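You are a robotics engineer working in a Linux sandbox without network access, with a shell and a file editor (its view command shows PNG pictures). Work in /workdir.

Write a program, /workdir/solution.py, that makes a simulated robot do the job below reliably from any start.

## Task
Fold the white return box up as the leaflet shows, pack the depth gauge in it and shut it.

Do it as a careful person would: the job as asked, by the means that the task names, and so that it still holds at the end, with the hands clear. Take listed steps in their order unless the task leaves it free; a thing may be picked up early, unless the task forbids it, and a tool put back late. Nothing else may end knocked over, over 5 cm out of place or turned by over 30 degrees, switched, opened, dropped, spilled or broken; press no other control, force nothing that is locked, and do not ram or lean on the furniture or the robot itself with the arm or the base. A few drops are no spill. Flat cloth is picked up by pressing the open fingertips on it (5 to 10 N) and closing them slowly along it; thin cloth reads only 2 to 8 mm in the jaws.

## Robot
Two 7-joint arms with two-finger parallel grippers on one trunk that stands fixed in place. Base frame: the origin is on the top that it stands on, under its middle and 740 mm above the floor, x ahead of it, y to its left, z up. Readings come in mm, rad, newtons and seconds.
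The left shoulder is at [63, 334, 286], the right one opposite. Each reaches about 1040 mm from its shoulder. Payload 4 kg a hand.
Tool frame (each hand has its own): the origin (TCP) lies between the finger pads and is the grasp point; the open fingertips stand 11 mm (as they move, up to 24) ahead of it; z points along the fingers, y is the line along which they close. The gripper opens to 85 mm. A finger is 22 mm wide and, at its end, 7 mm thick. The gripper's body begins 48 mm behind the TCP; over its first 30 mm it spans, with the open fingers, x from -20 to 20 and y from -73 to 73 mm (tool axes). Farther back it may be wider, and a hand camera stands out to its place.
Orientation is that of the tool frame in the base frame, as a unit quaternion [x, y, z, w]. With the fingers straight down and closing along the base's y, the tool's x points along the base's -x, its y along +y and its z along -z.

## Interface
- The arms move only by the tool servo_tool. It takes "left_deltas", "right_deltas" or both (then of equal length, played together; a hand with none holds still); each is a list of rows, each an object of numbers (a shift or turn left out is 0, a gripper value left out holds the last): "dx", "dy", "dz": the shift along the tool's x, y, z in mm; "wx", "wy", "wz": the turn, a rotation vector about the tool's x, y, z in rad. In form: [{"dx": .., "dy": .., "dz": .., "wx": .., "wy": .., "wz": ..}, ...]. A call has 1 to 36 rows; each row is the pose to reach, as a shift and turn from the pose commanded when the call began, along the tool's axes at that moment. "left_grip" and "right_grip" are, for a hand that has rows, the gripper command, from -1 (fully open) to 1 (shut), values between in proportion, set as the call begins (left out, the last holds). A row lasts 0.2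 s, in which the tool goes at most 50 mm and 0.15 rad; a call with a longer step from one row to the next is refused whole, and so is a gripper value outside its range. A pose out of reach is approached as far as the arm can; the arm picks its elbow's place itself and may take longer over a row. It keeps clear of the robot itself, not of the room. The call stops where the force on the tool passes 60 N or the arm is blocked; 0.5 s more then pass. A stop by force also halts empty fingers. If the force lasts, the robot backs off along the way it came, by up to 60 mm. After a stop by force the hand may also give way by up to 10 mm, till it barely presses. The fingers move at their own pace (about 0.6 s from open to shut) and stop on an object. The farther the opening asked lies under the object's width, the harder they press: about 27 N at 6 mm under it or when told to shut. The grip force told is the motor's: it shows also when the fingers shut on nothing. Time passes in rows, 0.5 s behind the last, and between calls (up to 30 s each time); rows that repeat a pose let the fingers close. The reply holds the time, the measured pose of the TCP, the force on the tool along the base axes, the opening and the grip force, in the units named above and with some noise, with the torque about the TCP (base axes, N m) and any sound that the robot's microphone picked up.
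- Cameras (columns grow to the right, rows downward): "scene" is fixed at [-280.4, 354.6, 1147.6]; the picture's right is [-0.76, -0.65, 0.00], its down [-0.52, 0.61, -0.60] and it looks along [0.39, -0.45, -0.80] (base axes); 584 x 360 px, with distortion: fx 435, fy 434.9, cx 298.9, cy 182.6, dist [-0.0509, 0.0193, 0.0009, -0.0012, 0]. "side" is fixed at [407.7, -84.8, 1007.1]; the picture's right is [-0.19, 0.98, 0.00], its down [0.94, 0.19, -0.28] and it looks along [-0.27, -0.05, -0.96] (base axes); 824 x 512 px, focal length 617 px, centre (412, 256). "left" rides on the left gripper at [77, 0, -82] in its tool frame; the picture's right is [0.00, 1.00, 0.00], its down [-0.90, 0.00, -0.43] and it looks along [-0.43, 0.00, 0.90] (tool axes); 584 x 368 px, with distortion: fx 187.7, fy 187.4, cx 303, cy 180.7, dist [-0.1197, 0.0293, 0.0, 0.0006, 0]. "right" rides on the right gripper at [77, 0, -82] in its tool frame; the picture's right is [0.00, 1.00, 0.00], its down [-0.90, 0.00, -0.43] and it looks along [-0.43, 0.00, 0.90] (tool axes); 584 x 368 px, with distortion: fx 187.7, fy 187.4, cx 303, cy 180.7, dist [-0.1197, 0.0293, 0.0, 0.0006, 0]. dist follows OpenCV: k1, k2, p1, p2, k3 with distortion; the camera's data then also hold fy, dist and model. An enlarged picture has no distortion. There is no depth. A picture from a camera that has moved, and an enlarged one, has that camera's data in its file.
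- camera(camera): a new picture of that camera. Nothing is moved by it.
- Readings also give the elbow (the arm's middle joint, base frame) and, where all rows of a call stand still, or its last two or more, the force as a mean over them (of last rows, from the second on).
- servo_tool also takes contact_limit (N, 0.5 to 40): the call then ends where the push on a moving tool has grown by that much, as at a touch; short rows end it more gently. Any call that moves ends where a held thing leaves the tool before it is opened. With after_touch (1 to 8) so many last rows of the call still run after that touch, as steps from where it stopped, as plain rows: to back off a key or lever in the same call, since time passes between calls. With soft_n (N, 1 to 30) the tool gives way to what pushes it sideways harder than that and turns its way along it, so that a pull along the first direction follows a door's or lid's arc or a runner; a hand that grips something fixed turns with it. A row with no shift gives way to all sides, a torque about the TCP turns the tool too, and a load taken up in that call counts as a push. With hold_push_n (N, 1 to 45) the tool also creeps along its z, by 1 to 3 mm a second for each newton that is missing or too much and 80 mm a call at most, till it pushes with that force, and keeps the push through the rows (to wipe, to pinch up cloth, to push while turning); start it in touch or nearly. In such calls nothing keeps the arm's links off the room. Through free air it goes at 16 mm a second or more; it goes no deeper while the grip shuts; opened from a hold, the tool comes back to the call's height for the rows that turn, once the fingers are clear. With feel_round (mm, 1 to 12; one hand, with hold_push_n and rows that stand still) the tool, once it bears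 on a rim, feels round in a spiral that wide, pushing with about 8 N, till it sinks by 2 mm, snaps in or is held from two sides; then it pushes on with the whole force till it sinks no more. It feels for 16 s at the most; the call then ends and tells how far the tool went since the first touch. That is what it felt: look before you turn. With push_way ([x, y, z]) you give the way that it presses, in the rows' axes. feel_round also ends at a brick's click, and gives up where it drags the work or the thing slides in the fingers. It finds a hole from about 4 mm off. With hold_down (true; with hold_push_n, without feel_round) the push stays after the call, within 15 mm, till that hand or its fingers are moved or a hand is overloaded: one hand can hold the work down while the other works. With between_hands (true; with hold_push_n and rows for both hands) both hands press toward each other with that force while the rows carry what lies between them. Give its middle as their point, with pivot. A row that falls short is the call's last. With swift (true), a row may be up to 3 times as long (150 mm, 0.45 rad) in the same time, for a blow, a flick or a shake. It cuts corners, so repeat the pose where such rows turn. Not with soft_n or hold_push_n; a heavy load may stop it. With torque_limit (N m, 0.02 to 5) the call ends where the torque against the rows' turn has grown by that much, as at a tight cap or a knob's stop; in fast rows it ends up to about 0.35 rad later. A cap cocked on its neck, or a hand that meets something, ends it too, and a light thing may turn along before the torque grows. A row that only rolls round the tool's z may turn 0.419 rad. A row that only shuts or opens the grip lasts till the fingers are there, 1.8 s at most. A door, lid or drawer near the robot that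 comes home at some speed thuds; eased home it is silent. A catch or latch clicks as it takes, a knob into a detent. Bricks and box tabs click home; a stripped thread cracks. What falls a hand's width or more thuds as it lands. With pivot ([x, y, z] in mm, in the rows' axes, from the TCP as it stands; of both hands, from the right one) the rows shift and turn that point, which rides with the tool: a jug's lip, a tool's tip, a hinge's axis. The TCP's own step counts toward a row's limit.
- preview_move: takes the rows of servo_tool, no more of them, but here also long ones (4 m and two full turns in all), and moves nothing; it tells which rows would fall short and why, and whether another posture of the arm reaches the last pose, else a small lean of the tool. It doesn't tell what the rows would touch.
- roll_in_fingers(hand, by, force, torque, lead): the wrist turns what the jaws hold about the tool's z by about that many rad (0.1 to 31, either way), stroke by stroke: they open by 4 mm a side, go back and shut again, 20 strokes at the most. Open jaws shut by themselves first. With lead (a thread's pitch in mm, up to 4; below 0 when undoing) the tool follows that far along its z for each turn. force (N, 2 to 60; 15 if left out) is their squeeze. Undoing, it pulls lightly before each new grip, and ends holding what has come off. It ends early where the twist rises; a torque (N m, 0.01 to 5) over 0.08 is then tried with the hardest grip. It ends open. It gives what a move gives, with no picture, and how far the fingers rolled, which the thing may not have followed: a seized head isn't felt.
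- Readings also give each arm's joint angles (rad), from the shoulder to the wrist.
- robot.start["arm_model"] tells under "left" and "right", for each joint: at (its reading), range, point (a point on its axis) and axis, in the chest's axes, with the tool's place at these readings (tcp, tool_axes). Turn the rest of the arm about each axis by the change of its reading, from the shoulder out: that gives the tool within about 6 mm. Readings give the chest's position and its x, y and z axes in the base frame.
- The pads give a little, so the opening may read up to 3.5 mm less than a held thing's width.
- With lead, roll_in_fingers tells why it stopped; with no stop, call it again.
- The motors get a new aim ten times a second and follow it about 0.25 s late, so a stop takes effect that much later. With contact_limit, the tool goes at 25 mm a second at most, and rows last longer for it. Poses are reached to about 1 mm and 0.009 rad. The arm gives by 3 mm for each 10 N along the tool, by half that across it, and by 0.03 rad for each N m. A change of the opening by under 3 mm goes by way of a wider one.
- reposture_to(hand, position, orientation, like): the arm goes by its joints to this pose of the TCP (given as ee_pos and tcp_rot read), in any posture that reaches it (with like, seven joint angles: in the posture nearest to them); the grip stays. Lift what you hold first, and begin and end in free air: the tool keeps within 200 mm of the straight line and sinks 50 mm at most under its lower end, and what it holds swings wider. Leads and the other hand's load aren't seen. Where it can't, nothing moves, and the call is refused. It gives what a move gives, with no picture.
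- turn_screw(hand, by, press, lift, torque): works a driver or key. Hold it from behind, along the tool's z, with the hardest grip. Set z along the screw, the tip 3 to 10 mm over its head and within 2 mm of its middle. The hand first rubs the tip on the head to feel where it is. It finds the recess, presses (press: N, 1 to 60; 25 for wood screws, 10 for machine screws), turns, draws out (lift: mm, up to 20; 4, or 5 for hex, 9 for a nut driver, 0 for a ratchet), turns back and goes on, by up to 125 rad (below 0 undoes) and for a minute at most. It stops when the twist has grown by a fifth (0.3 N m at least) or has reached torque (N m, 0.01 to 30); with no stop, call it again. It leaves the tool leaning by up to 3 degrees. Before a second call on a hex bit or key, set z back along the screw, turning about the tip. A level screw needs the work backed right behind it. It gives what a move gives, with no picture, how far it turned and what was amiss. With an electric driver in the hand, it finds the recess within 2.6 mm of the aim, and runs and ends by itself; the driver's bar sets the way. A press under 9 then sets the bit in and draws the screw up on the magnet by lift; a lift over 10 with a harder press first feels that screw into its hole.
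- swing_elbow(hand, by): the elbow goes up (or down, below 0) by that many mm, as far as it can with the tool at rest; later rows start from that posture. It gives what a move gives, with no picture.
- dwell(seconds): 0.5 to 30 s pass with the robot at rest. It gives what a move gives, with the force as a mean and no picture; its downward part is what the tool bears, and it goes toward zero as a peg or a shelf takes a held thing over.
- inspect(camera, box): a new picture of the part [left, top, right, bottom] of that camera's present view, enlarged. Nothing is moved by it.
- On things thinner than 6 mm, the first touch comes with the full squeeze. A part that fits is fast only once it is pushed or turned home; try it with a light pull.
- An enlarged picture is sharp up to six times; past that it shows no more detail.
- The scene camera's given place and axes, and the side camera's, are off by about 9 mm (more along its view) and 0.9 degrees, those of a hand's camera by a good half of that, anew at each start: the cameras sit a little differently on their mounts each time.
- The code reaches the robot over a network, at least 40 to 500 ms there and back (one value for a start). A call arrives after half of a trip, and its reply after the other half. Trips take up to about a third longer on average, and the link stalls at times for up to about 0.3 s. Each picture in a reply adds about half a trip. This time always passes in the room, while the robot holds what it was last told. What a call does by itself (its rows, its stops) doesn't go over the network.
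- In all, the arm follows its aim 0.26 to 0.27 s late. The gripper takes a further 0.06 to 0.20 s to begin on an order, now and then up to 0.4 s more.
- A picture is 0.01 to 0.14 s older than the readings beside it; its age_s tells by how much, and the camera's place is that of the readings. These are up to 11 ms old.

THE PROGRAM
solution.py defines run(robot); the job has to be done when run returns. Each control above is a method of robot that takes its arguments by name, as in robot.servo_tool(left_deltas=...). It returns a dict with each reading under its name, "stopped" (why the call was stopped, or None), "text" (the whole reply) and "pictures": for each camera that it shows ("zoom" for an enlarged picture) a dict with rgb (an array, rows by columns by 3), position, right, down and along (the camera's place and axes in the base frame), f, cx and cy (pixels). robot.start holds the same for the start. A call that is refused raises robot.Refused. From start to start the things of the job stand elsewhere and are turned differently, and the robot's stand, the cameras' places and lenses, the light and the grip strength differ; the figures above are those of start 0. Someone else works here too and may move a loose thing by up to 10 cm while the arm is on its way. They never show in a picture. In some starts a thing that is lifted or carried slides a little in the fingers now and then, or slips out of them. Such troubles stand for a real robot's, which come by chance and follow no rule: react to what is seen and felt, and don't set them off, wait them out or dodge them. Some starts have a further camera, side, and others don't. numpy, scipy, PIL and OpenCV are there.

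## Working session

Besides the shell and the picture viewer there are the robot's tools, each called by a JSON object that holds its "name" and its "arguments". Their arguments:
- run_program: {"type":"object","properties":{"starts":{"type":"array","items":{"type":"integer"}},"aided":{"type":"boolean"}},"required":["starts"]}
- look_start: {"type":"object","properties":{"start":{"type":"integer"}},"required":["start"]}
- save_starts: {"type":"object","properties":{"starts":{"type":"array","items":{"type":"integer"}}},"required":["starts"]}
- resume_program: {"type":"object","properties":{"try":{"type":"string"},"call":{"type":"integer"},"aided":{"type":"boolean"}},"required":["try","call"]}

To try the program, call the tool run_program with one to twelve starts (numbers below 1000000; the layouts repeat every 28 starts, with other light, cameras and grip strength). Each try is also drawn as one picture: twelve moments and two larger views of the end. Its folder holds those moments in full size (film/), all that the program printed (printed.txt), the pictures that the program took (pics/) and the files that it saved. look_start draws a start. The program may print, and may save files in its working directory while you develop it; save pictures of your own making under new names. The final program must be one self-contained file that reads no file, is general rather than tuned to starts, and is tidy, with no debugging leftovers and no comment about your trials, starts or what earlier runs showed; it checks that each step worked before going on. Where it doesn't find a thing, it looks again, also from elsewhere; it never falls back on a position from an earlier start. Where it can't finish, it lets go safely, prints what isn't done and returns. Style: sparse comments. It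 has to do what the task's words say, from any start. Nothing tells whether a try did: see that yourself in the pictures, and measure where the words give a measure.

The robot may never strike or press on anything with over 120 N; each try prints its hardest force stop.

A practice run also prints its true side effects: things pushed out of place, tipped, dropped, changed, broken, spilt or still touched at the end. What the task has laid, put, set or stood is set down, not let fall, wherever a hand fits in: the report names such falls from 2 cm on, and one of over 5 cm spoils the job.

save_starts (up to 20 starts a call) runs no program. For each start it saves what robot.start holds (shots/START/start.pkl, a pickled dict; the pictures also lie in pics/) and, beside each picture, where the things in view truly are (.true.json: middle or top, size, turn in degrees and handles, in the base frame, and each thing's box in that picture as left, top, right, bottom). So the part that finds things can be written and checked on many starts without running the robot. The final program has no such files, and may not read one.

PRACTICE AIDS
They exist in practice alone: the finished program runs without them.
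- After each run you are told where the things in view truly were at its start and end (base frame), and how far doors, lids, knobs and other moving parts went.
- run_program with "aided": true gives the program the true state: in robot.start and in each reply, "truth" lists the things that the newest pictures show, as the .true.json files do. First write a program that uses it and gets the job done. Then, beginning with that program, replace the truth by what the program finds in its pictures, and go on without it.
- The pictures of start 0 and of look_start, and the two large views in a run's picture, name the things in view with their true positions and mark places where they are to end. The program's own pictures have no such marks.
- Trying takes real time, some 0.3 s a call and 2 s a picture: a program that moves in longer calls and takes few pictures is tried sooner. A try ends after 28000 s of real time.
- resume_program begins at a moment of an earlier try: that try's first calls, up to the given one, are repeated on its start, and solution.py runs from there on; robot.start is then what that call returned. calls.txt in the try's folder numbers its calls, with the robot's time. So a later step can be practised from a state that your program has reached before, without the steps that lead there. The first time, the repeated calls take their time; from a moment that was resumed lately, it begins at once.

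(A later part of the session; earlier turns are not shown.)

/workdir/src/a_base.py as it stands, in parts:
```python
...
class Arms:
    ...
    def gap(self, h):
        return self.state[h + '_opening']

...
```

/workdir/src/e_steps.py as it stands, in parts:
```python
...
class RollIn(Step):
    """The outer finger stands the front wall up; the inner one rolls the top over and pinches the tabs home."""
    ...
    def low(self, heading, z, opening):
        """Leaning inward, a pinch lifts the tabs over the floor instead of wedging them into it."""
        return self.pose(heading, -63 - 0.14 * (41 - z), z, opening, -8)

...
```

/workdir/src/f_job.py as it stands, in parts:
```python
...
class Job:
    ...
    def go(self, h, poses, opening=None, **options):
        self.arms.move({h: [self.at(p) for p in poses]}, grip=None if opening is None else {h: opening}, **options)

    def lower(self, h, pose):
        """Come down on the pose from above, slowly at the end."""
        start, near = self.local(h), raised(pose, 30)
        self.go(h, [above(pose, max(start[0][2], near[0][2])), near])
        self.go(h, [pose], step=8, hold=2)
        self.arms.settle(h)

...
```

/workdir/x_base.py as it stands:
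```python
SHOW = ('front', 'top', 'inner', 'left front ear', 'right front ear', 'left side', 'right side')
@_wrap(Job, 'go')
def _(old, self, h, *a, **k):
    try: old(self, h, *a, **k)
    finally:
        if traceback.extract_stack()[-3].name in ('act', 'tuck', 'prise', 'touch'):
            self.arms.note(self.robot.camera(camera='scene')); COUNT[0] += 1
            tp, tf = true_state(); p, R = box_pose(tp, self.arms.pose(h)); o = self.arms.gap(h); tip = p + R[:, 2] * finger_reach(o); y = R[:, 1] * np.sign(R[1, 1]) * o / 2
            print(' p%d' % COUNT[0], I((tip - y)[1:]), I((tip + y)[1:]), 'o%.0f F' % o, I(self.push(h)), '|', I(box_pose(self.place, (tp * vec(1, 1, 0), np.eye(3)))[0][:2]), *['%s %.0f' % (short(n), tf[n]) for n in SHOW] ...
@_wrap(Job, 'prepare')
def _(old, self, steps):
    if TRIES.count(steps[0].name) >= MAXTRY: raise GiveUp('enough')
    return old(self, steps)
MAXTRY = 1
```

```bash
cd /workdir && cat src/d_plan.py src/z_debug.py
```

```text
# ---------------------------------------------------------------- planning

HOVER, GRASP_Z, CARRY_Z, OVER_WALL_Z = 215, 22, 34, 71


def walls(folds):
    """The points of standing walls that a hand can pinch, with the hand's heading."""
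    sides = [(84 * sx, 0, 90) for sx, side in SIDES.items() if folds.get(f'{side} side', 0) > 65]
    return [(x, -58, 0) for x in (0, -35, 35) if folds.get('front', 0) > 75] + sides


def handles(folds):
    """Poses that slide the box, by a wall or else by pressing on a panel, and the least radius that they can turn it on."""
    panels = (0, 0, 0, 150), (0, 0, 90, 150), (0, 157, 0, 140), (0, 157, 90, 140), (101, 0, 0, 60), (-101, 0, 0, 60), (0, -126, 90, 80), (0, 229, 90, 60)
    return ([(finger((x, y, 14), heading + k), 0) for x, y, heading in walls(folds) for k in (0, 180)] or
            [(tip_at((x, y, CARD), tool(heading + k), (0, 0, finger_reach(85))), radius) for x, y, heading, radius in panels for k in (0, 180)])


def gauge_pose(place, z, lean):
    """The hand on the gauge at (x, y, heading), leaning along its length."""
    return vec(*place[:2], z + abs(lean) / 7), rot_z(place[2]) @ tool(0, (lean, 0))


def penalty(room):
    return np.clip(15 - room, 0, None) / 2 + 4 * np.clip(-room, 0, 20)


def nearest(grid, place):
    offset = grid - place
    return np.unravel_index((norm(offset[..., :2]) + 2 * abs(wrap(offset[..., 2]))).argmin(), grid.shape[:3])


def distances(toll, start):
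    """What it costs to get from the start to each cell of a grid over x, y and turn."""
    far, strides = np.full(toll.shape, np.inf), norm(ground((0, 0), (1, 1), 1)[:, :, None] + np.outer((-1, 0, 1), (0, 0, 1)))
    far[start] = 0
    for _ in range(max(toll.shape) + 15):
        around = np.pad(np.pad(far, ((0, 0), (0, 0), (1, 1)), 'wrap'), ((1, 1), (1, 1), (0, 0)), 'edge')
        far = np.minimum(far, ndimage.grey_erosion(around, structure=-strides)[1:-1, 1:-1, 1:-1] + toll)
    return far


def course(grid, far, goal):
    cells = [goal]
    while True:
        near = [(i, j, k % far.shape[2]) for i, j, k in np.array(cells[0]) + list(itertools.product((0, -1, 1), repeat=3))
                if 0 <= i < far.shape[0] and 0 <= j < far.shape[1]]
        at = min(near, key=lambda n: far[n])
        if not 0 < far[at] < far[cells[0]]:
            return np.array([grid[n] for n in cells])
        cells.insert(0, at)


class Stance:
    """One way to do a step: poses in the box frame that the working and the holding hand must reach."""

    def __init__(self, work, hold, way=None):
        self.work, self.hold, self.way = work, hold, way


class Planner:
    """Chooses where the box lies for each step, how it gets there, and how the hands travel."""
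    AMPLE = 30

    def __init__(self, arms, card, table):
        self.arms, self.card, self.table, self.tolls = arms, card, table, {}
        self.grid = np.stack(np.meshgrid(np.arange(80., 661, 20), np.arange(-560., 561, 20), np.arange(0., 360, 10),
                                         indexing='ij'), -1)

    def room(self, h, pose):
        centres, radii = self.arms.balls(h, *pose)
        return np.minimum(self.arms.ease(h, *pose, centres, radii), (self.table.clearance(centres[..., :12, :]) - radii[:12]).min(-1))

    def box_room(self, places, folds):
        borne = place_points(places, vec((70, -50, 0), (-70, -50, 0), (50, 90, 0), (-50, 90, 0)))
        room = np.minimum(self.table.inside(borne).min(-1), self.AMPLE)
        live = room > -20
        points = place_points(places[live], self.card.outline(vec(0, 0, 0), folds))
        feet = norm(points[..., None, :2] - self.arms.feet).min(-1) - FOOT - 3
        feet = np.where(points[..., 2] > 2 * CARD, feet, np.maximum(feet + 15, 15 + feet / 10))
        room[live] = np.minimum(room[live], np.minimum(feet, self.table.clearance(points) - 5).min(-1))
        return room

    def step_room(self, places, step, least=-40):
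        """The best margin that the step has at each place, and the index of the choice that gives it."""
        base = np.minimum(self.box_room(places, step.before), self.box_room(places, step.after))
        base = np.minimum(base, self.table.inside(place_points(places, step.borne)).min(-1))
        if step.sequel:
            base = np.minimum(base, self.step_room(places, step.sequel, least)[0])
        best, choice = np.full(len(places), float(least)), np.zeros(len(places), int)
        for index, (h, stance) in enumerate(step.choices):
            room, g = base - 0.3 * index, OTHER[h]
            tests = [{g: p} for p in stance.hold] + [{h: p} for p in stance.work]
            tests += [{k: above(p[0], HOVER)} for k, p in ((h, stance.work), (g, stance.hold)) if p]
            tests += [{h: a, g: b} for a, b in zip(stance.work, stance.hold + stance.hold[-1:] * len(stance.work))]
            tests += [{h: above(stance.work[0], HOVER), g: above(b, z)} for b in stance.hold[:1] for z in (0, HOVER)]
            for test in tests:
                live = room > best
                poses = {k: place_pose(places[live], p) for k, p in test.items()}
                margin = self.arms.apart(poses, skip=8) if len(poses) == 2 else self.room(*poses.popitem())
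                room[live] = np.minimum(room[live], margin)
            choice[room > best] = index
            best = np.maximum(best, room)
        return best, choice

    def handle_room(self, h, places, handle, radius):
        pose = place_pose(places, handle)
        room = np.minimum(self.room(h, pose), self.room(h, place_pose(places, above(handle, HOVER))) + 5)
        return np.minimum(room, self.table.inside(pose[0]) - 55) if radius else room

    def toll(self, folds):
        """How awkward it is to slide the box through each place of the grid."""
        key = (*(folds.get(n, 0) > 30 for n in ('left front ear', 'flap', 'back')), *walls(folds))
        if key not in self.tolls:
            room = self.box_room(self.grid, folds)
            places, reach = self.grid[room > -20], np.full(np.sum(room > -20), -60.)
            for (handle, radius), h in itertools.product(handles(folds), HANDS):
                live = reach < 15
                reach[live] = np.maximum(reach[live], self.handle_room(h, places[live], handle, radius))
            room[room > -20] = np.minimum(room[room > -20], reach)
            self.tolls[key] = penalty(room)
        return self.tolls[key]

    def goal(self, place, steps):
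        """The grid's index of a place that suits the first step, and as many of the next as may be."""
        toll = self.toll(steps[0].before)
        far = distances(toll, nearest(self.grid, place))
        cells = np.random.default_rng(0).permutation(np.flatnonzero(toll < 7))
        for count in (4000, 30000):
            cells_tried = cells[:count]
            places = self.grid.reshape(-1, 3)[cells_tried]
            room = self.step_room(places, steps[0], -15)[0]
            if np.sum(room > 18) >= 10:
                break
        worth = 3 * np.minimum(room, 18) + 0.3 * room - 0.4 * far.flat[cells_tried]
        for step in steps[1:]:
            live = room > 8
            room[live] = np.minimum(room[live], self.step_room(places[live], step, 8)[0])
            worth += 8 * np.clip((room - 8) / 12, 0, 1)
        return np.unravel_index(cells_tried[worth.argmax()], far.shape)

    def box_course(self, place, folds, goal):
        return course(self.grid, distances(self.toll(folds), nearest(self.grid, place)), goal)

    def hop(self, place, folds, places):
        """The longest straight slide along the places that one hand can make: hand, handle and line."""
        options = []
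        for k, goal in enumerate(places):
            change = vec(*(goal - place)[:2], wrap(goal[2] - place[2]))
            line = place + np.linspace(0, 1, 16)[:, None] * change
            if k and (norm(change[:2]) > 230 or abs(change[2]) > 130):
                break
            loss = min(self.box_room(np.r_[[place], places[:k + 1]], folds).min(), 10) - self.box_room(line, folds).min()
            for (handle, radius), h in itertools.product(handles(folds), HANDS):
                room = self.handle_room(h, line, handle, radius).min()
                slip = radius * np.radians(abs(change[2])) - norm(np.diff(place_pose(line, handle)[0], axis=0)).sum()
                options.append((k + 2 * min(room, 5) + min(room, 40) / 50 - 2 * max(0, loss - 4) - max(0, slip) / 4, h, handle, line))
        return max(options, key=lambda o: o[0])[1:]

    def grasps(self, h, gauge, rim):
        """The ways to take the gauge, as (room, flip, lean)."""
        for flip, lean in itertools.product((0, 180), (0, 15, -15, 30, -30)):
            poses = stacked([gauge_pose(gauge + (0, 0, flip), z, lean) for z in (GRASP_Z, HOVER)])
            yield min(self.room(h, poses).min(), self.off_card(h, poses, rim)), flip, lean

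    def off_card(self, h, poses, rim):
        centres, radii = self.arms.balls(h, *poses)
        return (norm(centres[:, 1:7, None] - rim) - radii[1:7, None]).min()

    def takers(self, gauge, rim):
        room = {h: max(self.grasps(h, gauge, rim))[0] for h in HANDS}
        return [h for h in HANDS if room[h] >= min(10, max(room.values()))]

    def carry(self, gauge, rim, ends):
        """A low way for the gauge to the best of the ends (x, y, heading): the hand, its lean, and (x, y, heading, z) along it."""
        spots, options = ground((250, 0), (500, 800), 20, CARRY_Z)[:, :, None], []
        gap = lambda points, others: norm(points[..., None, :2] - others[:, :2]).min(-1, initial=1e3)
        free = np.minimum(gap(spots, rim[rim[:, 2] > 47]) - 100, gap(spots, self.arms.feet) - FOOT - 60)
        near_wall = lambda points: gap(points, rim[rim[:, 2] > 8]) < 80
        risk = 4 * (self.table.inside(spots) < 25) + near_wall(spots)
        for h in self.takers(gauge, rim):
            S, grasps = self.arms.shoulder[h], list(self.grasps(h, gauge, rim))
            far = distances(risk + penalty(np.minimum(free, self.room(h, (spots, rot_z(bearing(spots - S)) @ tool(0))))), nearest(spots, gauge))
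            for rank, end in enumerate(ends):
                cell = nearest(spots, end)
                track = np.r_[[gauge], course(spots, far, cell)[:-1], [end]]
                heights = np.where(near_wall(track), OVER_WALL_Z, CARRY_Z)
                for room, flip, lean in sorted(grasps, key=lambda g: abs(g[2]) / 4 - min(g[0], 25))[:5]:
                    headings = vec(gauge[2] + flip, end[2])
                    rolls = wrap(headings - bearing(track[[0, -1]] - S))
                    track[:, 2] = bearing(track - S) + np.interp(range(len(track)), (0, max(1, len(track) - 6)), rolls)
                    poses = stacked([gauge_pose(p, z, lean) for p, z in zip(track, heights)] + [gauge_pose(end, HOVER, lean)])
                    room = min(25, room, self.room(h, poses).min(), self.off_card(h, poses, rim) + 10)
                    cost = far[cell] / 6 + abs(rolls[1] - rolls[0]) / 60 + rank / 10 + abs(lean) / 5
                    options.append((room + min(room, 0) - cost, h, lean, np.c_[track, heights]))
        return max(options, key=lambda o: o[0])[1:]

    def parking(self, gauge, places):
        """Places for the gauge well away from these places of the box."""
        spots = ground((250, 0), (350, 700), 50, GRASP_Z).reshape(-1, 3)
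        room = np.min([norm(spots[:, None, :2] - places[:, :2]).min(1) - 330, self.table.inside(spots) - 50,
                       self.table.clearance(spots) - 110, norm(spots[:, None, :2] - self.arms.feet).min(1) - FOOT - 110], 0)
        reach = np.max([self.room(h, (spots, rot_z(bearing(spots - S)) @ tool(0))) for h, S in self.arms.shoulder.items()], 0)
        room = np.minimum(np.minimum(room, 3 * reach), 40)
        spots = sorted(spots[room > room.max() - 20], key=lambda spot: norm(spot[:2] - gauge[:2]))
        return [vec(*spot[:2], heading) for spot in spots[::1 + len(spots) // 12] for heading in (-90, 0, 90)]

    def aside(self, h, others):
        """A pose for the hand, clear of the other hand's poses."""
        S, options = self.arms.shoulder[h], []
        for r, a, z in itertools.product((320, 420), range(-105, 106, 15), (HOVER + 30, 360)):
            pose = vec(*(S[:2] + r * vec(*cs(a))), z), tool(a)
            room = min(2 * self.room(h, pose), self.arms.apart({h: (pose[0][None], pose[1][None]), OTHER[h]: others}).min(), 70)
            options.append((room - 0.03 * norm(pose[0] - self.arms.aim[h][0]), pose))
        return max(options, key=lambda o: o[0])[1]

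    def routes(self, goals, then):
        """Moves that bring the hands to their goals; then holds poses that one of them takes afterwards."""
        def route(h, start, goal, height):
            start = above(start, height)
            arcs = [[start, *self.arms.swing(h, start, above(goal, height), 14, bulge), goal] for bulge in (0, 60, -60, 120)]
            return max(arcs, key=lambda arc: min(self.room(h, stacked(arc[2:-2])).min(), 10))

        plans = [[goals]] + [[{h: goals[h]}, {g: goals[g]}] for h, g in itertools.permutations(goals, 2)]
        for h, g in ((h, OTHER[h]) for h in goals):
            swept = stacked(route(h, self.arms.aim[h], goals[h], HOVER) + then.get(h, []))
            plans.append([{g: self.aside(g, swept)}, {h: goals[h]}] + [{g: goals[g]} for _ in {g} & set(goals)])
        options = []
        for plan, height in itertools.product(plans, (HOVER, 280, 345)):
            now, legs, room = dict(self.arms.aim), [], 25
            for leg in plan:
                legs.append({h: route(h, now[h], goal, height) for h, goal in leg.items()})
                poses = {h: stacked(legs[-1].get(h, [now[h]])) for h in HANDS}
                room = min(room, self.arms.apart(poses).min(), *(self.room(h, poses[h]).min() + 10 for h in leg))
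                now.update(leg)
            for h, later in then.items():
                room = min(room, self.arms.apart({h: stacked(later), OTHER[h]: stacked([now[OTHER[h]]])}).min())
            options.append((room - len(plan) - height / 100, legs))
        return max(options, key=lambda o: o[0])[1]


# ---- development only
import time, pickle, traceback
np.set_printoptions(precision=1, suppress=True, linewidth=220)
NAMES = {'front wall': 'front', 'wall top': 'top', 'inner wall': 'inner', 'back wall': 'back', 'lid flap': 'flap', 'left lid wing': 'left wing', 'right lid wing': 'right wing'}
TRUTH, LOG, COUNT, MOVES, CALL0 = {}, [], [0], [], 0
short = lambda n: ''.join(w[0] for w in n.split()) if ' ' in n else n[:3]
STEPS = leaflet()
I = lambda v: ','.join('%.0f' % x for x in v)
def _wrap(cls, name):
    def deco(f):
        old = getattr(cls, name); setattr(cls, name, lambda self, *a, **k: f(old, self, *a, **k))
    return deco
@_wrap(Arms, 'note')
def _(old, self, r):
    t = r.get('truth')
    for x in (t['things'] if isinstance(t, dict) else t or []):
        n = x['name'].replace('white return box', '').strip(); TRUTH[NAMES.get(n, n)] = dict(x, t=self.state['time'])
    MOVES.append(dict({k: v for k, v in r.items() if k not in ('pictures', 'truth', 'text')}, by=[f.name for f in traceback.extract_stack()[:-1] if f.name not in ('_', '<lambda>', 'move', 'go')][-4:]))
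    if r.get('heard'): print('   heard', r['heard'])
    if r.get('stopped'): print('   stop', r['stopped'][11:90].split('; the comm')[0], *[I(vec(*r[h + '_contact_force'])) for h in HANDS], *MOVES[-1]['by'][-2:])
    if 'out of reach' in r.get('text', ''): print('   REACH', [l[:260] for l in r['text'].split('\n') if 'out of reach' in l])
    return old(self, r)
@_wrap(Eyes, 'look')
def _(old, self, h):
    v = old(self, h); COUNT[0] += 1; v.index = COUNT[0]; return v
def true_state():
    if '' not in TRUTH: return None, {}
    return vec(*TRUTH['']['centre'][:2], TRUTH['']['yaw']), {k: v['now'] for k, v in TRUTH.items() if 'now' in v}
@_wrap(Job, 'sight')
def _(old, self, usual, half, turns):
    before = self.place.copy(), dict(self.folds); near = half < 100
    ok = old(self, usual, half, turns); tp, tf = true_state(); views = self.views
    LOG.append(dict(views=[(v.index, v.hand) for v in views], before=before, usual=usual, half=half, turns=turns, near=near, ok=ok, place=self.place, folds=dict(self.folds), truth=(tp, tf), gauge=TRUTH.get('depth gauge'),
                    mount=dict(self.eyes.mount), certainty=self.eyes.certainty, brown=dict(self.eyes.brown), time=self.arms.state['time'], poses={h: self.arms.pose(h) for h in HANDS}, gaps={h: self.arms.gap(h) for h in HANDS}))
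    pickle.dump(LOG, open('log.pkl', 'wb')); pickle.dump(MOVES, open('moves.pkl', 'wb'))
    if tp is None:
        if usual or not ok: print('  L%d' % (len(LOG) - 1), '' if ok else 'FAILED', *['%s %.0f' % (short(n), self.angle(n)) for n in usual if usual[n] > 0])
        return ok
    e = wrap(self.place - tp); bad = ['%s %.0f/%.0f' % (short(n), self.angle(n), a) for n, a in tf.items() if abs(self.angle(n) - a) > 14 or usual.get(n, 0) > 0]
    if usual or not ok or abs(e).max() > 2.2 or bad: print('  L%d%s' % (len(LOG) - 1, 'n' * near), '' if ok else 'FAILED', e if abs(e).max() > 1.5 else '', *bad, 'tilt %d' % TRUTH['']['tilt'] if TRUTH['']['tilt'] else '')
    if CHEAT:
        self.folds.update({n: a for n, a in tf.items() if abs(self.angle(n) - a) > 6})
        if abs(e).max() > 2.5: self.place = tp
        return True
    return ok
@_wrap(Job, 'arrange')
def _(old, self, steps):
    h, st = old(self, steps); r, k = self.planner.step_room(self.place[None], steps[0])
    print('%d %s t%.0f %s %s%d r%.0f' % (len(STEPS) - len(steps), steps[0].name.upper().replace('CREASE OF THE ', ''), self.arms.state['time'], I(self.place), h[0], k[0], r[0])); return h, st
@_wrap(Job, 'slide')
def _(old, self, course):
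    a = self.place; old(self, course); SLID.append(1); print('  >', I(self.place), 'off', I(wrap(self.place - HOP[0][-1])) if norm(wrap(self.place - HOP[0][-1])) > 6 else '')
    if len(SLID) > 32: raise GiveUp('dev abort')
SLID, HOP = [], [0]
@_wrap(Planner, 'hop')
def _(old, self, *a):
    r = old(self, *a); HOP[0] = r[2]; return r
@_wrap(Job, 'carry_gauge')
def _(old, self, e, **k):
    a = self.gauge; old(self, e, **k); print('  gauge', I(a), '->', I(self.gauge))
@_wrap(Job, 'calibrate')
def _(old, self):
    old(self)
    if not self.calibrated: print('  not calibrated')
@_wrap(Job, 'prepare')
def _(old, self, steps):
    TRIES.append(steps[0].name)
    if TRIES.count(steps[0].name) > 4 or len(TRIES) - len(set(TRIES)) > 8 or self.arms.state['time'] > 2000: raise GiveUp('dev abort')
    return old(self, steps)
TRIES = []
@_wrap(Arms, 'lift_elbow')
def _(old, self, h):
    d = lambda: norm(self.balls(h, *self.pose(h))[0][12] - self.state[h + '_elbow'])
    a, t = d(), self.state['time']; old(self, h)
    if d() > 45: print('   elbow', h[0], '%.0f -> %.0f %.1fs' % (a, d(), self.state['time'] - t))
    ELB.append((a, d(), self.state['time'] - t))
ELB = []
@_wrap(Job, 'do')
def _(old, self, steps):
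    pickle.dump(dict(LOG[-1] if LOG else {}, table=self.planner.table.__dict__, gauge_place=self.gauge, call=CALL0 + len(MOVES), place=self.place, folds=self.folds, start={k: self.robot.start[k] for k in ('arm_model', 'chest position')}), open('state_%02d.pkl' % (len(STEPS) - len(steps)), 'wb'))
    old(self, steps)
ORIGIN = [None]
@_wrap(Job, 'go')
def _(old, self, h, *a, **k):
    try: old(self, h, *a, **k)
    finally:
        if TRUTH and TRIES and TRIES[-1] in ('wings', 'flap and lid') and traceback.extract_stack()[-3].name in ('act', 'tuck'):
            self.arms.note(self.robot.camera(camera='scene')); COUNT[0] += 1
            tp, tf = true_state(); out = []
            for g in HANDS:
                p, R = box_pose(tp, self.arms.pose(g)); out.append('%s %s F %s' % (g[0], I(p + R[:, 2] * finger_reach(self.arms.gap(g))), I(self.push(g))))
            print(TRIES[-1][:5], len(TRIES), 'p%d' % COUNT[0], *out, '|', I(box_pose(self.place, (tp * vec(1, 1, 0), np.eye(3)))[0][:2]), I([wrap(tp[2] - self.place[2])]), *['%s %.0f' % (short(n), tf[n]) for n in ('back', 'lid', 'flap', 'left wing', 'right wing', 'left side', 'right side')], file=open('probe.txt', 'a'))
_run = run
def run(robot):
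    t = time.time()
    try: _run(robot)
    except Exception: print(traceback.format_exc()[-900:])
    pickle.dump(MOVES, open('moves.pkl', 'wb'))
    e = np.array([x for x in ELB if x[2] > 0] or [(0, 0, 0)]); print('real %.0f cpu %.0f elbows %d' % (time.time() - t, time.process_time(), len(e)), e.mean(0))
CHEAT = True
```

```bash
cd /workdir && cat src/c_eyes.py
```

```text
# ---------------------------------------------------------------- seeing

class View:
    """One picture of a hand's camera, in colour measures that shadows hardly change."""

    def __init__(self, picture, hand, eyes):
        self.picture, self.hand, self.eyes = picture, hand, eyes
        self.axes = vec(picture['right'], picture['down'], picture['along'])
        rgb = picture['rgb'].astype('f4')
        soft = cv2.GaussianBlur(rgb, (0, 0), 0.8)
        logs = np.log(soft + 3)
        hue = logs[..., 0] - logs[..., 2]
        if hand not in eyes.brown:
            lit = hue[soft.max(2) > 45]
            eyes.brown[hand] = np.median(lit[lit > np.percentile(lit, 96) - 0.12])
        brown = eyes.brown[hand]
        self.hue = hue - brown
        self.light = soft.mean(2)
        self.green = logs[..., 1] - (logs[..., 0] + logs[..., 2]) / 2
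        self.pale = (rgb[..., 1] + rgb[..., 2]) / 2 - rgb[..., 0] * (np.exp(-brown) + np.exp(0.06 - brown / 2)) / 2
        self.wood = np.clip((self.hue + 0.3) / 0.1, 0, 1) * (abs(self.green - 0.06) < 0.16)
        self.bare = self.wood * (self.hue > -0.12) * (self.light > 45)
        self.white = np.clip((-0.28 - self.hue) / 0.1, 0, 1) * np.clip((self.light - 40) / 25, 0, 1)

    def eye(self):
        return vec(*self.picture['position']) + self.eyes.mount[self.hand][:3] @ self.axes

    def project(self, points, mount=None):
        c, m = self.picture, self.eyes.mount[self.hand] if mount is None else mount
        q = ((points - vec(*c['position'])) @ self.axes.T - m[:3]) @ rot(np.radians(m[3:]))
        z = np.maximum(q[..., 2], 1e-3)
        x, y = q[..., 0] / z, q[..., 1] / z
        r2 = np.minimum(x * x + y * y, 6)
        k1, k2, p1, p2, k3 = c.get('dist', [0] * 5)
        k = 1 + k1 * r2 + k2 * r2 ** 2 + k3 * r2 ** 3
        uv = np.stack([c['f'] * (x * k + 2 * p1 * x * y + p2 * (r2 + 2 * x * x)) + c['cx'],
                       c.get('fy', c['f']) * (y * k + 2 * p2 * x * y + p1 * (r2 + 2 * y * y)) + c['cy']], -1)
        return np.where((r2 < 6)[..., None], uv, -1e3)

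    def read(self, layer, uv):
        uv = (uv - 0.5).astype('f4')
        return cv2.remap(layer.astype('f4', copy=False), uv[..., 0], uv[..., 1], cv2.INTER_LINEAR)

    def plan(self, layer, grid):
        return self.read(layer, self.project(grid))


def ground(centre, half, cell, z=0.0):
    x, y = (centre[k] + np.arange(-half[k], half[k] + 1e-6, cell) for k in (0, 1))
    return np.stack(np.broadcast_arrays(x[:, None], y[None, :], z), -1)


def blend(folds, usual, share):
    return {**folds, **{n: min(SQUARE, share * a + (1 - share) * folds.get(n, 0)) for n, a in usual.items()}}


def best_match(layers, patterns, grid, turns):
    """Slide and turn the patterns over the layers; gives (score, x, y, turn) of the best fit."""
    best, mid = (-np.inf,), (len(patterns[0]) - 1) // 2
    layers = [cv2.copyMakeBorder(a.astype('f4'), mid, mid, mid, mid, cv2.BORDER_CONSTANT) for a in layers]
    for turn in turns:
        M = cv2.getRotationMatrix2D((mid, mid), float(turn), 1)
        score = sum(cv2.matchTemplate(a, cv2.warpAffine(p.astype('f4'), M, p.shape), cv2.TM_CCORR)
                    for a, p in zip(layers, patterns))
        at = np.unravel_index(score.argmax(), score.shape)
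        best = max(best, (float(score[at]), *grid[at][:2], float(turn)))
    return best


def rim_pattern(mask, width):
    """Weights that sum to one just inside the mask, and to minus one just outside."""
    inside = mask & (ndimage.distance_transform_edt(mask) <= width)
    outside = ~mask & (ndimage.distance_transform_edt(~mask) <= width)
    return inside / max(inside.sum(), 1) - outside / max(outside.sum(), 1)


class Eyes:
    def __init__(self, arms):
        self.arms, self.card, self.brown = arms, Card(), {}
        self.mount = {h: np.zeros(6) for h in (*HANDS, 'scene')}
        self.certainty = np.diag(np.tile(vec(4, 4, 5, .5, .5, .5), 2) ** -2)

    def look(self, h):
        return View(self.arms.note(self.arms.robot.camera(camera=h))['pictures'][h], h, self)

    def search(self, views, place, folds, half, turns, cell=4):
        """The box's rough place, within half of the given one; gives its score too."""
        frames = self.card.frames(place, folds)
        patch, grid = ground(place, (280, 280), cell), ground(place, (half + 280, half + 280), cell)
        layers = [v.plan(v.white - v.wood, grid) / 2 / len(views) for v in views]
        patterns = [rim_pattern(np.isfinite(self.card.cast(frames, v.eye(), patch)[0]), 14 / cell) for v in views]
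        if not any(folds.values()):
            layers, patterns = [np.clip(sum(layers) * len(views), -.5, .5)], patterns[:1]
        score, x, y, turn = best_match(layers, patterns, grid, turns)
        return vec(x, y, wrap(place[2] + turn)), score

    def home_in(self, views, place, folds, half, turns):
        """Tall parts seem to shift farther than they do, so a long way is gone in steps."""
        for _ in range(4):
            way = self.search(views, place, folds, half, turns)[0] - place
            if norm(way[:2]) < 10:
                return place + way
            place, half, turns = place + way * (.7, .7, 1), 30 + 0.5 * norm(way[:2]), range(-12, 13, 3)
        return place

    def colours(self, views, place, folds):
        """How many pixels within the card's outline show the table, and how many show white."""
        points = self.card.rim_points(self.card.frames(place, folds), slice(None))[0]
        counts = vec(0, 1)
        for v in views:
            uv, mask = v.project(points), np.zeros(v.hue.shape, 'u1')
            for i in range(len(self.card.names)):
                corners = uv[(self.card.owner == i) & (uv[:, 0] > -1e3)]
                if len(corners) > 4:
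                    cv2.fillPoly(mask, [corners[::2].astype('i4')], 1)
            mask = cv2.erode(mask, np.ones((3, 3))) > 0
            counts += v.bare[mask].sum(), v.white[mask].sum()
        return counts

    def bare(self, views, place, folds):
        table, white = self.colours(views, place, folds)
        return table / (table + white)

    def support(self, views, place, folds, hinges=('floor',)):
        """How well the pictures bear out the panels that hang on these hinges."""
        frames = self.card.frames(place, folds)
        among = np.isin(self.card.owner, sum(map(self.card.hanging_on, hinges), []))
        edges = [self.match_rim(v, frames, 3, among)[3:] for v in views]
        return (sum(2 * np.sum(good * (1 - abs(shift) / 5)) - 0.15 * len(good) for shift, good in edges)
                + self.colours(views, place, folds) @ vec(-1, 0.3) / 40)

    def measure(self, views, place, folds, usual):
        """The folds, with those hinges found anew whose usual angles are given."""
        def best(options, hinges):
            return max(options, key=lambda f: self.support(views, place, f, hinges) - sum(abs(f[n] - usual[n]) for n in hinges) / 8)

        folds = best([blend(folds, usual, t) for t in np.arange(0, 1.25, 0.1)], usual)
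        for name, a in usual.items():
            folds = best([{**folds, name: b} for b in np.r_[folds[name], min(-5, a - 15):min(SQUARE, a + 26):5]], [name])
        return folds

    def locate(self, views, place, folds, usual, half, turns):
        """The best fit near the place; the hinges in usual may have been bent since, most likely to those angles."""
        def fitted(p, f):
            loose = {name: 5 for name in (*usual, 'back', 'lid', 'left side', 'right side') if abs(f.get(name, 0)) > 5}
            fit = self.refine(views, p, f, loose)
            return self.support(views, fit.place, fit.folds) - sum(abs(fit.folds.get(n, 0) - usual[n]) for n in usual) / 8, fit

        fits, best = [], lambda options: max(options, key=lambda option: option[0])[1]
        for share in (1, 0, .25, .55) if usual else (0,):
            guess = blend(folds, usual, share)
            found = self.home_in(views, place, guess, half, turns)
            new = [fitted(p, guess) for p in [place, found][:1 + (norm(wrap(found - place)) > 5)]]
            if usual:
                new.append(fitted(best(new).place, self.measure(views, best(new).place, folds, usual)))
            fits += new
            if best(fits).share > 0.5:
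                break
        return best(fits)

    def match_rim(self, view, frames, span, among=True):
        """For the rim points in view: their indices, pixels, normals, and the shift to the edge seen there."""
        card, eye = self.card, view.eye()
        points, ways = card.rim_points(frames, slice(None))
        across = unit(np.cross(ways, points - eye))
        uv = view.project(points)
        normal = unit(view.project(points + ways * .5) - uv)[:, ::-1] * vec(1, -1)
        rate = np.sum((view.project(points + across * .1) - uv) * normal, 1) * 10
        size = vec(*view.pale.shape[::-1])
        pick = np.flatnonzero(((uv > 8) & (uv < size - 8)).all(1) & (abs(rate) > 0.1) & among)
        fan = lambda pixels: points[pick, None] + (across[pick] / rate[pick, None])[:, None] * pixels[:, None]
        depth, white = card.cast(frames, eye, fan(vec(-.2, .2)))
        pick = pick[(white[:, 0] != white[:, 1]) & (depth.min(1) > 0.985)]
        if not len(pick):
            return pick, uv[pick], normal[pick], np.zeros(0), np.zeros(0, bool)
        fine = card.cast(frames, eye, fan(np.arange(-6.125, 6.2, .25)))[1]
        model = ndimage.gaussian_filter1d((fine[:, 1:] + fine[:, :-1]) / 2, 3.2, axis=1)[:, 8:-8:2]
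        model -= model.mean(1, keepdims=True)
        power = np.maximum(np.sum(model ** 2, 1), 1e-6)[:, None]
        lines = uv[pick, None] + normal[pick, None] * np.arange(-4 - span, 4.1 + span, .5)[:, None]
        pale, hue = (np.lib.stride_tricks.sliding_window_view(view.read(a, lines), 17, 1) for a in (view.pale, view.hue))
        gain = np.einsum('nsk,nk->ns', pale, model) / power
        likeness = gain * np.sqrt(power / (17 * pale.var(2) + 17 * 2 ** 2))
        likeness[(np.einsum('nsk,nk->ns', hue, model) / power > -0.22) | (gain < 10)] = 0
        rows, k = np.arange(len(pick)), np.clip(likeness.argmax(1), 1, likeness.shape[1] - 2)
        a, b, c = (likeness[rows, k + d] for d in (-1, 0, 1))
        shift = (k + np.clip((a - c) / np.minimum(2 * (a - 2 * b + c), -1e-6), -.5, .5)) / 2 - span
        return pick, uv[pick], normal[pick], shift, (b > 0.85) & (b >= a) & (b >= c) & (np.minimum(a, c) > 0)

    def refine(self, views, place, folds, loose=None, learn=False):
        """Fit the box's place, the loose hinges {name: spread} and the cameras' mounts to the edges seen."""
        loose, card, before = loose or {}, self.card, dict(self.mount)
        x0 = np.r_[self.mount['left'], self.mount['right'], place, [folds.get(n, 0) for n in loose]]
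        prior = np.diag(np.r_[np.zeros(12), vec(30, 30, 10, *loose.values()) ** -2])
        prior[:12, :12] = self.certainty
        frames_of = lambda x: card.frames(x[12:15], {**folds, **dict(zip(loose, x[15:]))})
        mount_of = lambda x, v: x[:6] if v.hand == 'left' else x[6:12]
        x = x0.copy()
        for span in (8, 5, 3, 2, 2):
            self.mount = dict(before, left=x[:6], right=x[6:12])
            found = [self.match_rim(v, frames_of(x), span) for v in views]
            trials = [x] + list(x + 0.01 * np.eye(len(x)))
            frames = [frames_of(y) if k == 0 or k > 12 else None for k, y in enumerate(trials)]
            J, r = [], []
            for v, (pick, _, normal, shift, good) in zip(views, found):
                along = np.array([np.sum(v.project(card.rim_points(f or frames[0], pick[good])[0], mount_of(y, v)) * normal[good], 1)
                                  for y, f in zip(trials, frames)])
                J.append((along[1:] - along[0]).T / 0.01)
                r.append(shift[good])
            J, r, dx = np.concatenate(J), np.concatenate(r), np.zeros(len(x))
            for width in span * vec(1, .6, .4, .25):
                w = 1 / (1 + ((r - J @ dx) / width) ** 2) ** 2
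                information = J.T * w @ J + prior
                dx = np.linalg.solve(information, J.T * w @ r + prior @ (x0 - x))
            x = x + dx
            x[15:] = np.minimum(x[15:], SQUARE)
        close = np.sum(abs(r - J @ dx) < 1)
        fit = Fit(x[12:15], {**folds, **dict(zip(loose, x[15:]))}, close / max(1, sum(len(f[0]) for f in found)), close,
                  np.sqrt(np.diag(np.linalg.inv(information)))[12:])
        self.mount = before
        if learn and fit.share > 0.3:
            self.mount = dict(before, left=x[:6], right=x[6:12])
            self.certainty = np.linalg.inv(np.linalg.inv(information)[:12, :12])
        return fit


class Fit:
    def __init__(self, place, folds, share, count, spread):
        self.place, self.folds, self.share, self.count, self.spread = place, folds, share, count, spread


def find_gauge(views, centre, half, cell, turns):
    """Match the gauge's top (dark frame, pale display, green button); gives its place and a score."""
    x, y, _ = np.moveaxis(ground((0, 0), (66, 66), cell), -1, 0)
    mean = lambda mask: mask / mask.sum()
    body, button = (abs(x) < 46) & (abs(y) < 26), (abs(x - 31) < 11) & (abs(y + 10) < 7)
    display = (abs(x + 10) < 26) & (abs(y) < 17)
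    frame = body & ~display & (x < 18)
    patterns = [(mean(display) - mean(frame)) / 3, 2 * (mean(button) - mean(frame)), -rim_pattern(body, 10 / cell) / 3]
    grid = ground(centre, (half, half), cell, GAUGE[2])
    found = []
    for v in views:
        layers = np.log(np.clip(v.light, 25, None)), np.clip(v.green, 0.1, 0.4), v.wood
        seen = v.plan(np.ones_like(v.wood), grid) > 0.99
        found.append(best_match([seen * v.plan(a - a.mean(), grid) for a in layers], patterns, grid, turns))
    score, *place = max(found)
    return vec(*place), score


class Table:
    """The table's top as a rectangle, with the things on it that are not part of the job."""
    CELL, HALF, TALL = 10, 1100, 280

    def __init__(self, views, covered, feet):
        grid = ground((0, 0), (self.HALF, self.HALF), self.CELL)
        xy = grid[..., :2]
        free = np.max([v.plan(v.wood, grid) for v in views], 0) > 0.5
        known = norm(xy[..., None, :] - feet).min(-1) < FOOT + 15
        known[self.cells(covered)] = True
        free |= ndimage.binary_dilation(known, iterations=2)
        parts, _ = ndimage.label(ndimage.binary_opening(free, iterations=3))
        top = xy[parts == np.bincount(parts[parts > 0]).argmax()]
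        top = top + np.random.default_rng(0).uniform(-.5, .5, top.shape) * self.CELL
        bins = np.arange(-1.5 * self.HALF, 1.5 * self.HALF, self.CELL)
        counts = lambda turn: np.array([np.histogram(a, bins)[0] for a in (top @ rot_z(turn)[:2, :2]).T])
        turn = max(np.arange(0, 90, 0.5), key=lambda t: np.sum((counts(t)[:, 2:] - counts(t)[:, :-2]) ** 2.0))
        low, high = np.array([bins[np.flatnonzero(c > 0.2 * c.max())[[0, -1]] + (0, 1)] for c in counts(turn)]).T
        axes = rot_z(turn)[:2, :2].T
        self.normals, self.limits = np.r_[-axes, axes], np.r_[-low, high]
        inside = self.limits - xy @ self.normals.T
        things = ndimage.binary_opening((inside.min(-1) > 0) & ~free, np.ones((5, 5)))
        distance, nearest = ndimage.distance_transform_edt(~things, return_indices=True)
        self.distance = (distance - 0.5) * self.CELL
        # A wall may stand close behind the side that the things are on.
        long_sides = np.tile(high - low == min(high - low), 2)
        crowd = np.sum(inside[things & (norm(xy - vec(200, 0)) < 700)] < 250, 0)
        rear = np.argmax(crowd * long_sides)
        self.overhang = np.where(np.arange(4) == rear, 50, np.where(long_sides, 600, 100))
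        # The leaflet leans back from its front edge.
        parts, count = ndimage.label(things)
        fronts = np.r_[0, ndimage.maximum(inside[..., rear], parts, np.arange(count) + 1)]
        self.depth = fronts[parts[tuple(nearest)]] - inside[..., rear] + 15

    def cells(self, points):
        index = np.round((points[..., :2] + self.HALF) / self.CELL).astype(int).clip(0, 2 * self.HALF // self.CELL)
        return index[..., 0], index[..., 1]

    def inside(self, points):
        return (self.limits - points[..., :2] @ self.normals.T).min(-1)

    def clearance(self, points):
        cells, z = self.cells(points), points[..., 2]
        beside = np.maximum(self.distance[cells], np.maximum(z - self.TALL, 0.42 * z - 0.91 * self.depth[cells]))
        return np.minimum(beside, (self.limits + self.overhang - points[..., :2] @ self.normals.T).min(-1))
```

```bash
cd /workdir && cat > x_roll.py <<'EOF'
LAST = 7
def act(self, job, h, way):
    pose = lambda *where: self.pose(way, *where)
    job.lower(h, pose(-100, 22, 85, 30))
    job.go(h, [pose(-85, 26, 85, 30), pose(-65, 35, 85, 30), pose(-65, 35, 85, 44)], step=6, hold=2)
    for opening in (70, 56, 44, 34):
        job.go(h, [pose(-65, 35, opening, 44)], opening, hold=1)
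    job.go(h, [pose(-65, 35, 34, 15), pose(-65, 34, 34, 0), self.low(way, 31, 34)], step=3, turn=.06, hold=2)
    job.go(h, [self.low(way, 20, 32)], 31, step=3, hold=2)
    job.go(h, [self.low(way, 10, 31)], 31, step=3, hold=2)
    job.arms.heard = ''
    job.go(h, [self.low(way, 11, 18)], 0, hold=6)
    job.go(h, [pose(-63, 12, 12, 6)], turn=.04, hold=3)
    job.go(h, [pose(-64, 7, 11, -3)], step=2, turn=.04, hold=3)
    self.shut = job.arms.gap(h) < 15
    job.go(h, [pose(-74, 14, 60, -4)], 60, hold=3)
    job.go(h, [pose(-74, 50, 60, 0), pose(-100, 80, 60, 10)], step=12)
RollIn.act = act
EOF
python3 mkres.py 062_start20:4 x_base.py,x_roll.py False; grep -v "^ p" runs/070_start20/printed.txt | head -20; grep "^ p" runs/070_start20/printed.txt | tail -14
```

```text
resume 062_start20 call 164
4 TOP t401 337,24,0 r3 r29
  L3   top 77/75 
5 FRONT WALL t464 337,27,-0 r3 r29
  L6   fro 45/45 
6 INNER WALL t517 337,28,-1 r6 r28
  L9   fro 52/52 top 75/71 inn 28/32 
Stopped: enough. Not done: inner wall, crease of the left wing, crease of the right wing, crease of the flap, lid off the table, back wall, depth gauge, wings, flap and lid.
real 325 cpu 32 elbows 1 [0. 0. 0.]
 p25 -136,0 -136,0 o0 F -0,0,0 | 0,-1 fro 11 top 75 inn 3 lfe 80 rfe 83 ls 80 rs 78
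 p26 -77,32 -77,32 o0 F 1,-3,-1 | 0,-1 fro 85 top 66 inn 3 lfe 99 rfe 99 ls 78 rs 78
 p27 -136,20 -136,20 o0 F 0,0,0 | 0,-1 fro 45 top 66 inn 3 lfe 80 rfe 83 ls 78 rs 78
 p34 -66,37 -5,96 o85 F -1,-3,-0 | -1,-1 fro 83 top 64 inn 3 lfe 94 rfe 94 ls 78 rs 78
 p35 -66,36 -15,86 o71 F -0,-3,0 | -1,-1 fro 83 top 63 inn 3 lfe 94 rfe 93 ls 78 rs 78
 p36 -65,37 -25,76 o56 F 0,-3,1 | -1,-1 fro 84 top 61 inn 3 lfe 94 rfe 94 ls 79 rs 78
 p37 -65,36 -35,66 o42 F -1,-2,-0 | -1,-1 fro 84 top 61 inn 3 lfe 93 rfe 93 ls 79 rs 79
 p38 -65,37 -45,56 o28 F -0,-2,0 | -1,-1 fro 84 top 61 inn 3 lfe 92 rfe 93 ls 79 rs 79
 p39 -66,26 -36,22 o30 F -1,-1,10 | -1,-1 fro 89 top 99 inn 42 lfe 92 rfe 92 ls 92 rs 92
 p40 -65,23 -45,20 o20 F -3,-1,23 | -1,-0 fro 91 top 94 inn 61 lfe 90 rfe 90 ls 90 rs 90
 p41 -64,19 -47,21 o18 F -2,-1,12 | -1,-0 fro 88 top 96 inn 61 lfe 89 rfe 89 ls 90 rs 90
 p42 -65,19 -46,19 o18 F -5,-4,25 | -1,-0 fro 88 top 96 inn 61 lfe 89 rfe 89 ls 90 rs 90
 p43 -75,15 -14,11 o61 F -0,-1,-1 | -1,-0 fro 74 top 74 inn 33 lfe 87 rfe 87 ls 85 rs 85
 p44 -100,81 -41,91 o60 F -0,-1,-0 | -1,-0 fro 52 top 71 inn 32 lfe 81 rfe 83 ls 82 rs 81
```

{"name": "resume_program", "arguments": {"try": "062_start20", "call": 164, "aided": true}}

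```text
start 20: the program ran to its end; ended at 585 s after 103 calls; force stops 0; side effects: none; picture: runs/071_start20/film.png
truly, at the start (base frame, mm): white return box middle [494.0, 324.0, 2.0], turned 138.0 degrees; depth gauge middle [735.0, 380.0, 10.0], turned 127.0 degrees; white return box inside top [492.0, 323.0, 3.0], turned 138.0 degrees; leaflet middle [299.0, 518.0, 133.0], turned 27.0 degrees; white return box right front ear middle [474.0, 453.0, 2.0], turned to -0.0 degrees (shut 90.0, open 0.0); white return box lid flap middle [340.0, 154.0, 2.0], turned to 0.0 degrees (shut 90.0, open 0.0); white return box left lid wing middle [455.0, 144.0, 2.0], turned to 0.0 degrees (shut 90.0, open 0.0); white return box right side middle [418.0, 392.0, 2.0], turned to 0.0 degrees (shut 90.0, open 0.0); white return box lid middle [388.0, 207.0, 2.0], turned to -0.0 degrees (shut 90.0, open 0.0); white return box wall top middle [563.0, 401.0, 2.0], turned to -0.0 degrees (shut 90.0, open 0.0); white return box right back ear middle [365.0, 332.0, 2.0], turned to 0.0 degrees (shut 90.0, open 0.0); white return box front wall middle [548.0, 384.0, 2.0], turned to -0.0 degrees (shut 90.0, open 0.0); white return box inner wall middle [578.0, 418.0, 2.0], turned to 0.0 degrees (shut 90.0, open 0.0); white return box left back ear middle [515.0, 197.0, 2.0], turned to 0.0 degrees (shut 90.0, open 0.0); white return box back wall middle [439.0, 264.0, 2.0], turned to -0.0 degrees (shut 90.0, open 0.0); white return box right lid wing middle [319.0, 266.0, 2.0], turned to 0.0 degrees (shut 90.0, open 0.0)
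truly, at the end (base frame, mm): white return box middle [336.0, 27.0, 2.0], turned -1.0 degrees; depth gauge middle [599.0, 701.0, 10.0], turned 180.0 degrees; white return box inside top [336.0, 28.0, 3.0], turned -1.0 degrees; white return box left back ear middle [277.0, 88.0, 21.0], turned to 83.6 degrees (shut 90.0, open 0.0); white return box right back ear middle [397.0, 87.0, 21.0], turned to 81.4 degrees (shut 90.0, open 0.0); white return box wall top middle [335.0, -32.0, 41.0], turned to 80.4 degrees (shut 90.0, open 0.0); white return box back wall middle [337.0, 108.0, 2.0], turned to 0.0 degrees (shut 90.0, open 0.0); white return box left side middle [254.0, 28.0, 21.0], turned to 88.5 degrees (shut 90.0, open 0.0); white return box right side middle [418.0, 26.0, 21.0], turned to 88.5 degrees (shut 90.0, open 0.0); white return box inner wall middle [336.0, -28.0, 22.0], turned to 98.4 degrees (shut 90.0, open 0.0); white return box front wall middle [335.0, -35.0, 21.0], turned to 89.3 degrees (shut 90.0, open 0.0); white return box left front ear middle [278.0, -31.0, 22.0], turned to 89.5 degrees (shut 90.0, open 0.0); white return box right front ear middle [393.0, -33.0, 22.0], turned to 89.5 degrees (shut 90.0, open 0.0); white return box lid middle [339.0, 184.0, 2.0], turned to -0.0 degrees (shut 90.0, open 0.0); white return box left lid wing middle [247.0, 188.0, 2.0], turned to 0.0 degrees (shut 90.0, open 0.0); white return box right lid wing middle [430.0, 185.0, 2.0], turned to 0.0 degrees (shut 90.0, open 0.0)
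truly, parts that move: white return box right front ear turns from 90 (shut) to 0 (open) degrees: -0 at the start, -0 to 100.3 on the way, 89.5 at the end; white return box lid flap turns from 90 (shut) to 0 (open) degrees: 0 at the start, 0 to 0 on the way, -0 at the end; white return box left lid wing turns from 90 (shut) to 0 (open) degrees: 0 at the start, 0 to 0 on the way, 0 at the end; white return box right side turns from 90 (shut) to 0 (open) degrees: 0 at the start, 0 to 92 on the way, 88.5 at the end; white return box lid turns from 90 (shut) to 0 (open) degrees: -0 at the start, -0.4 to -0 on the way, -0 at the end; white return box wall top turns from 90 (shut) to 0 (open) degrees: -0 at the start, -0 to 140.3 on the way, 80.4 at the end; white return box right back ear turns from 90 (shut) to 0 (open) degrees: 0 at the start, 0 to 81.5 on the way, 81.4 at the end; white return box front wall turns from 90 (shut) to 0 (open) degrees: -0 at the start, -0.1 to 90.8 on the way, 89.3 at the end
 lfe 80 rfe 82 ls 80 rs 78
 p11 -156,0 -156,0 o0 F 1,-16,4 | -0,2 fro 0 top 0 inn 0 lfe 80 rfe 82 ls 80 rs 78
 p12 -149,23 -149,23 o0 F 0,-16,4 | -0,3 fro 0 top 19 inn 15 lfe 80 rfe 82 ls 80 rs 78
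 p13 -167,0 -167,0 o0 F -0,-0,-1 | -0,3 fro -0 top 5 inn 0 lfe 80 rfe 82 ls 80 rs 78
 p14 -84,21 -84,21 o0 F 0,-3,2 | -0,3 fro 3 top 140 inn 9 lfe 91 rfe 91 ls 80 rs 78
 p15 -165,23 -164,23 o0 F 0,0,0 | -0,2 fro 1 top 77 inn 2 lfe 80 rfe 83 ls 80 rs 78
  L3  [0.2 1.9 0.6] top 79/77 
5 FRONT WALL t464 337,27,-0 r3 r29
 p22 -114,0 -114,0 o0 F -0,-12,4 | 0,-1 fro 1 top 93 inn 2 lfe 80 rfe 83 ls 80 rs 78
 p23 -113,0 -113,0 o0 F 1,-16,5 | 1,-1 fro 1 top 93 inn 2 lfe 80 rfe 83 ls 80 rs 78
 p24 -107,19 -107,19 o0 F -0,-12,3 | 0,0 fro 29 top 87 inn 2 lfe 80 rfe 83 ls 80 rs 78
 p25 -137,1 -137,1 o0 F 0,0,-0 | 0,0 fro 12 top 77 inn 1 lfe 80 rfe 83 ls 80 rs 78
 p26 -77,33 -77,33 o0 F 1,-4,-1 | 0,0 fro 86 top 67 inn 1 lfe 100 rfe 100 ls 78 rs 78
 p27 -136,21 -136,21 o0 F -1,1,0 | 0,0 fro 45 top 67 inn 1 lfe 80 rfe 83 ls 78 rs 78
  L6   fro 45/45 
6 INNER WALL t514 336,27,-1 r6 r28
 p34 -66,36 -5,95 o85 F -1,-3,-1 | -1,-1 fro 83 top 66 inn 1 lfe 96 rfe 95 ls 78 rs 78
 p35 -66,36 -15,85 o71 F 0,-2,1 | -1,-1 fro 83 top 64 inn 1 lfe 94 rfe 94 ls 78 rs 78
 p36 -65,37 -25,76 o56 F 1,-2,1 | -1,-1 fro 85 top 62 inn 1 lfe 95 rfe 95 ls 79 rs 79
 p37 -65,36 -33,67 o44 F 0,-2,-1 | -1,-1 fro 84 top 62 inn 1 lfe 94 rfe 94 ls 79 rs 79
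 p38 -65,37 -41,60 o34 F -2,-3,0 | -1,-1 fro 85 top 62 inn 1 lfe 94 rfe 93 ls 79 rs 79
 p39 -64,35 -30,30 o34 F -0,-2,7 | -1,-1 fro 90 top 99 inn 14 lfe 94 rfe 95 ls 92 rs 92
   stop row 6 (right hand): the held thing left the tool 0,1,2 0,-0,2 do act
 p40 -65,22 -33,17 o33 F -0,1,4 | -1,-1 fro 91 top 99 inn 37 lfe 92 rfe 92 ls 92 rs 92
   stop row 3 (right hand): the held thing left the tool -0,2,4 -0,1,0 do act
 p41 -66,12 -35,8 o32 F -0,0,6 | -1,-1 fro 91 top 100 inn 48 lfe 90 rfe 90 ls 92 rs 92
 p42 -64,14 -44,11 o20 F 1,4,3 | -1,-2 fro 91 top 78 inn 86 lfe 93 rfe 93 ls 89 rs 89
 p43 -63,11 -52,12 o11 F 3,-1,-1 | -1,-2 fro 90 top 70 inn 108 lfe 90 rfe 90 ls 88 rs 88
 p44 -63,11 -53,11 o10 F -1,-7,12 | -1,-2 fro 91 top 71 inn 109 lfe 90 rfe 90 ls 88 rs 88
   heard click, click
 p45 -73,14 -13,10 o60 F 0,0,0 | -1,-2 fro 89 top 80 inn 98 lfe 90 rfe 90 ls 88 rs 88
 p46 -99,82 -40,92 o60 F -0,1,-0 | -1,-2 fro 89 top 80 inn 98 lfe 90 rfe 90 ls 88 rs 88
  L9   fro 90/89 top 82/80 inn 96/98 
The box is folded, packed and shut.
real 343 cpu 26 elbows 1 [0. 0. 0.]
```

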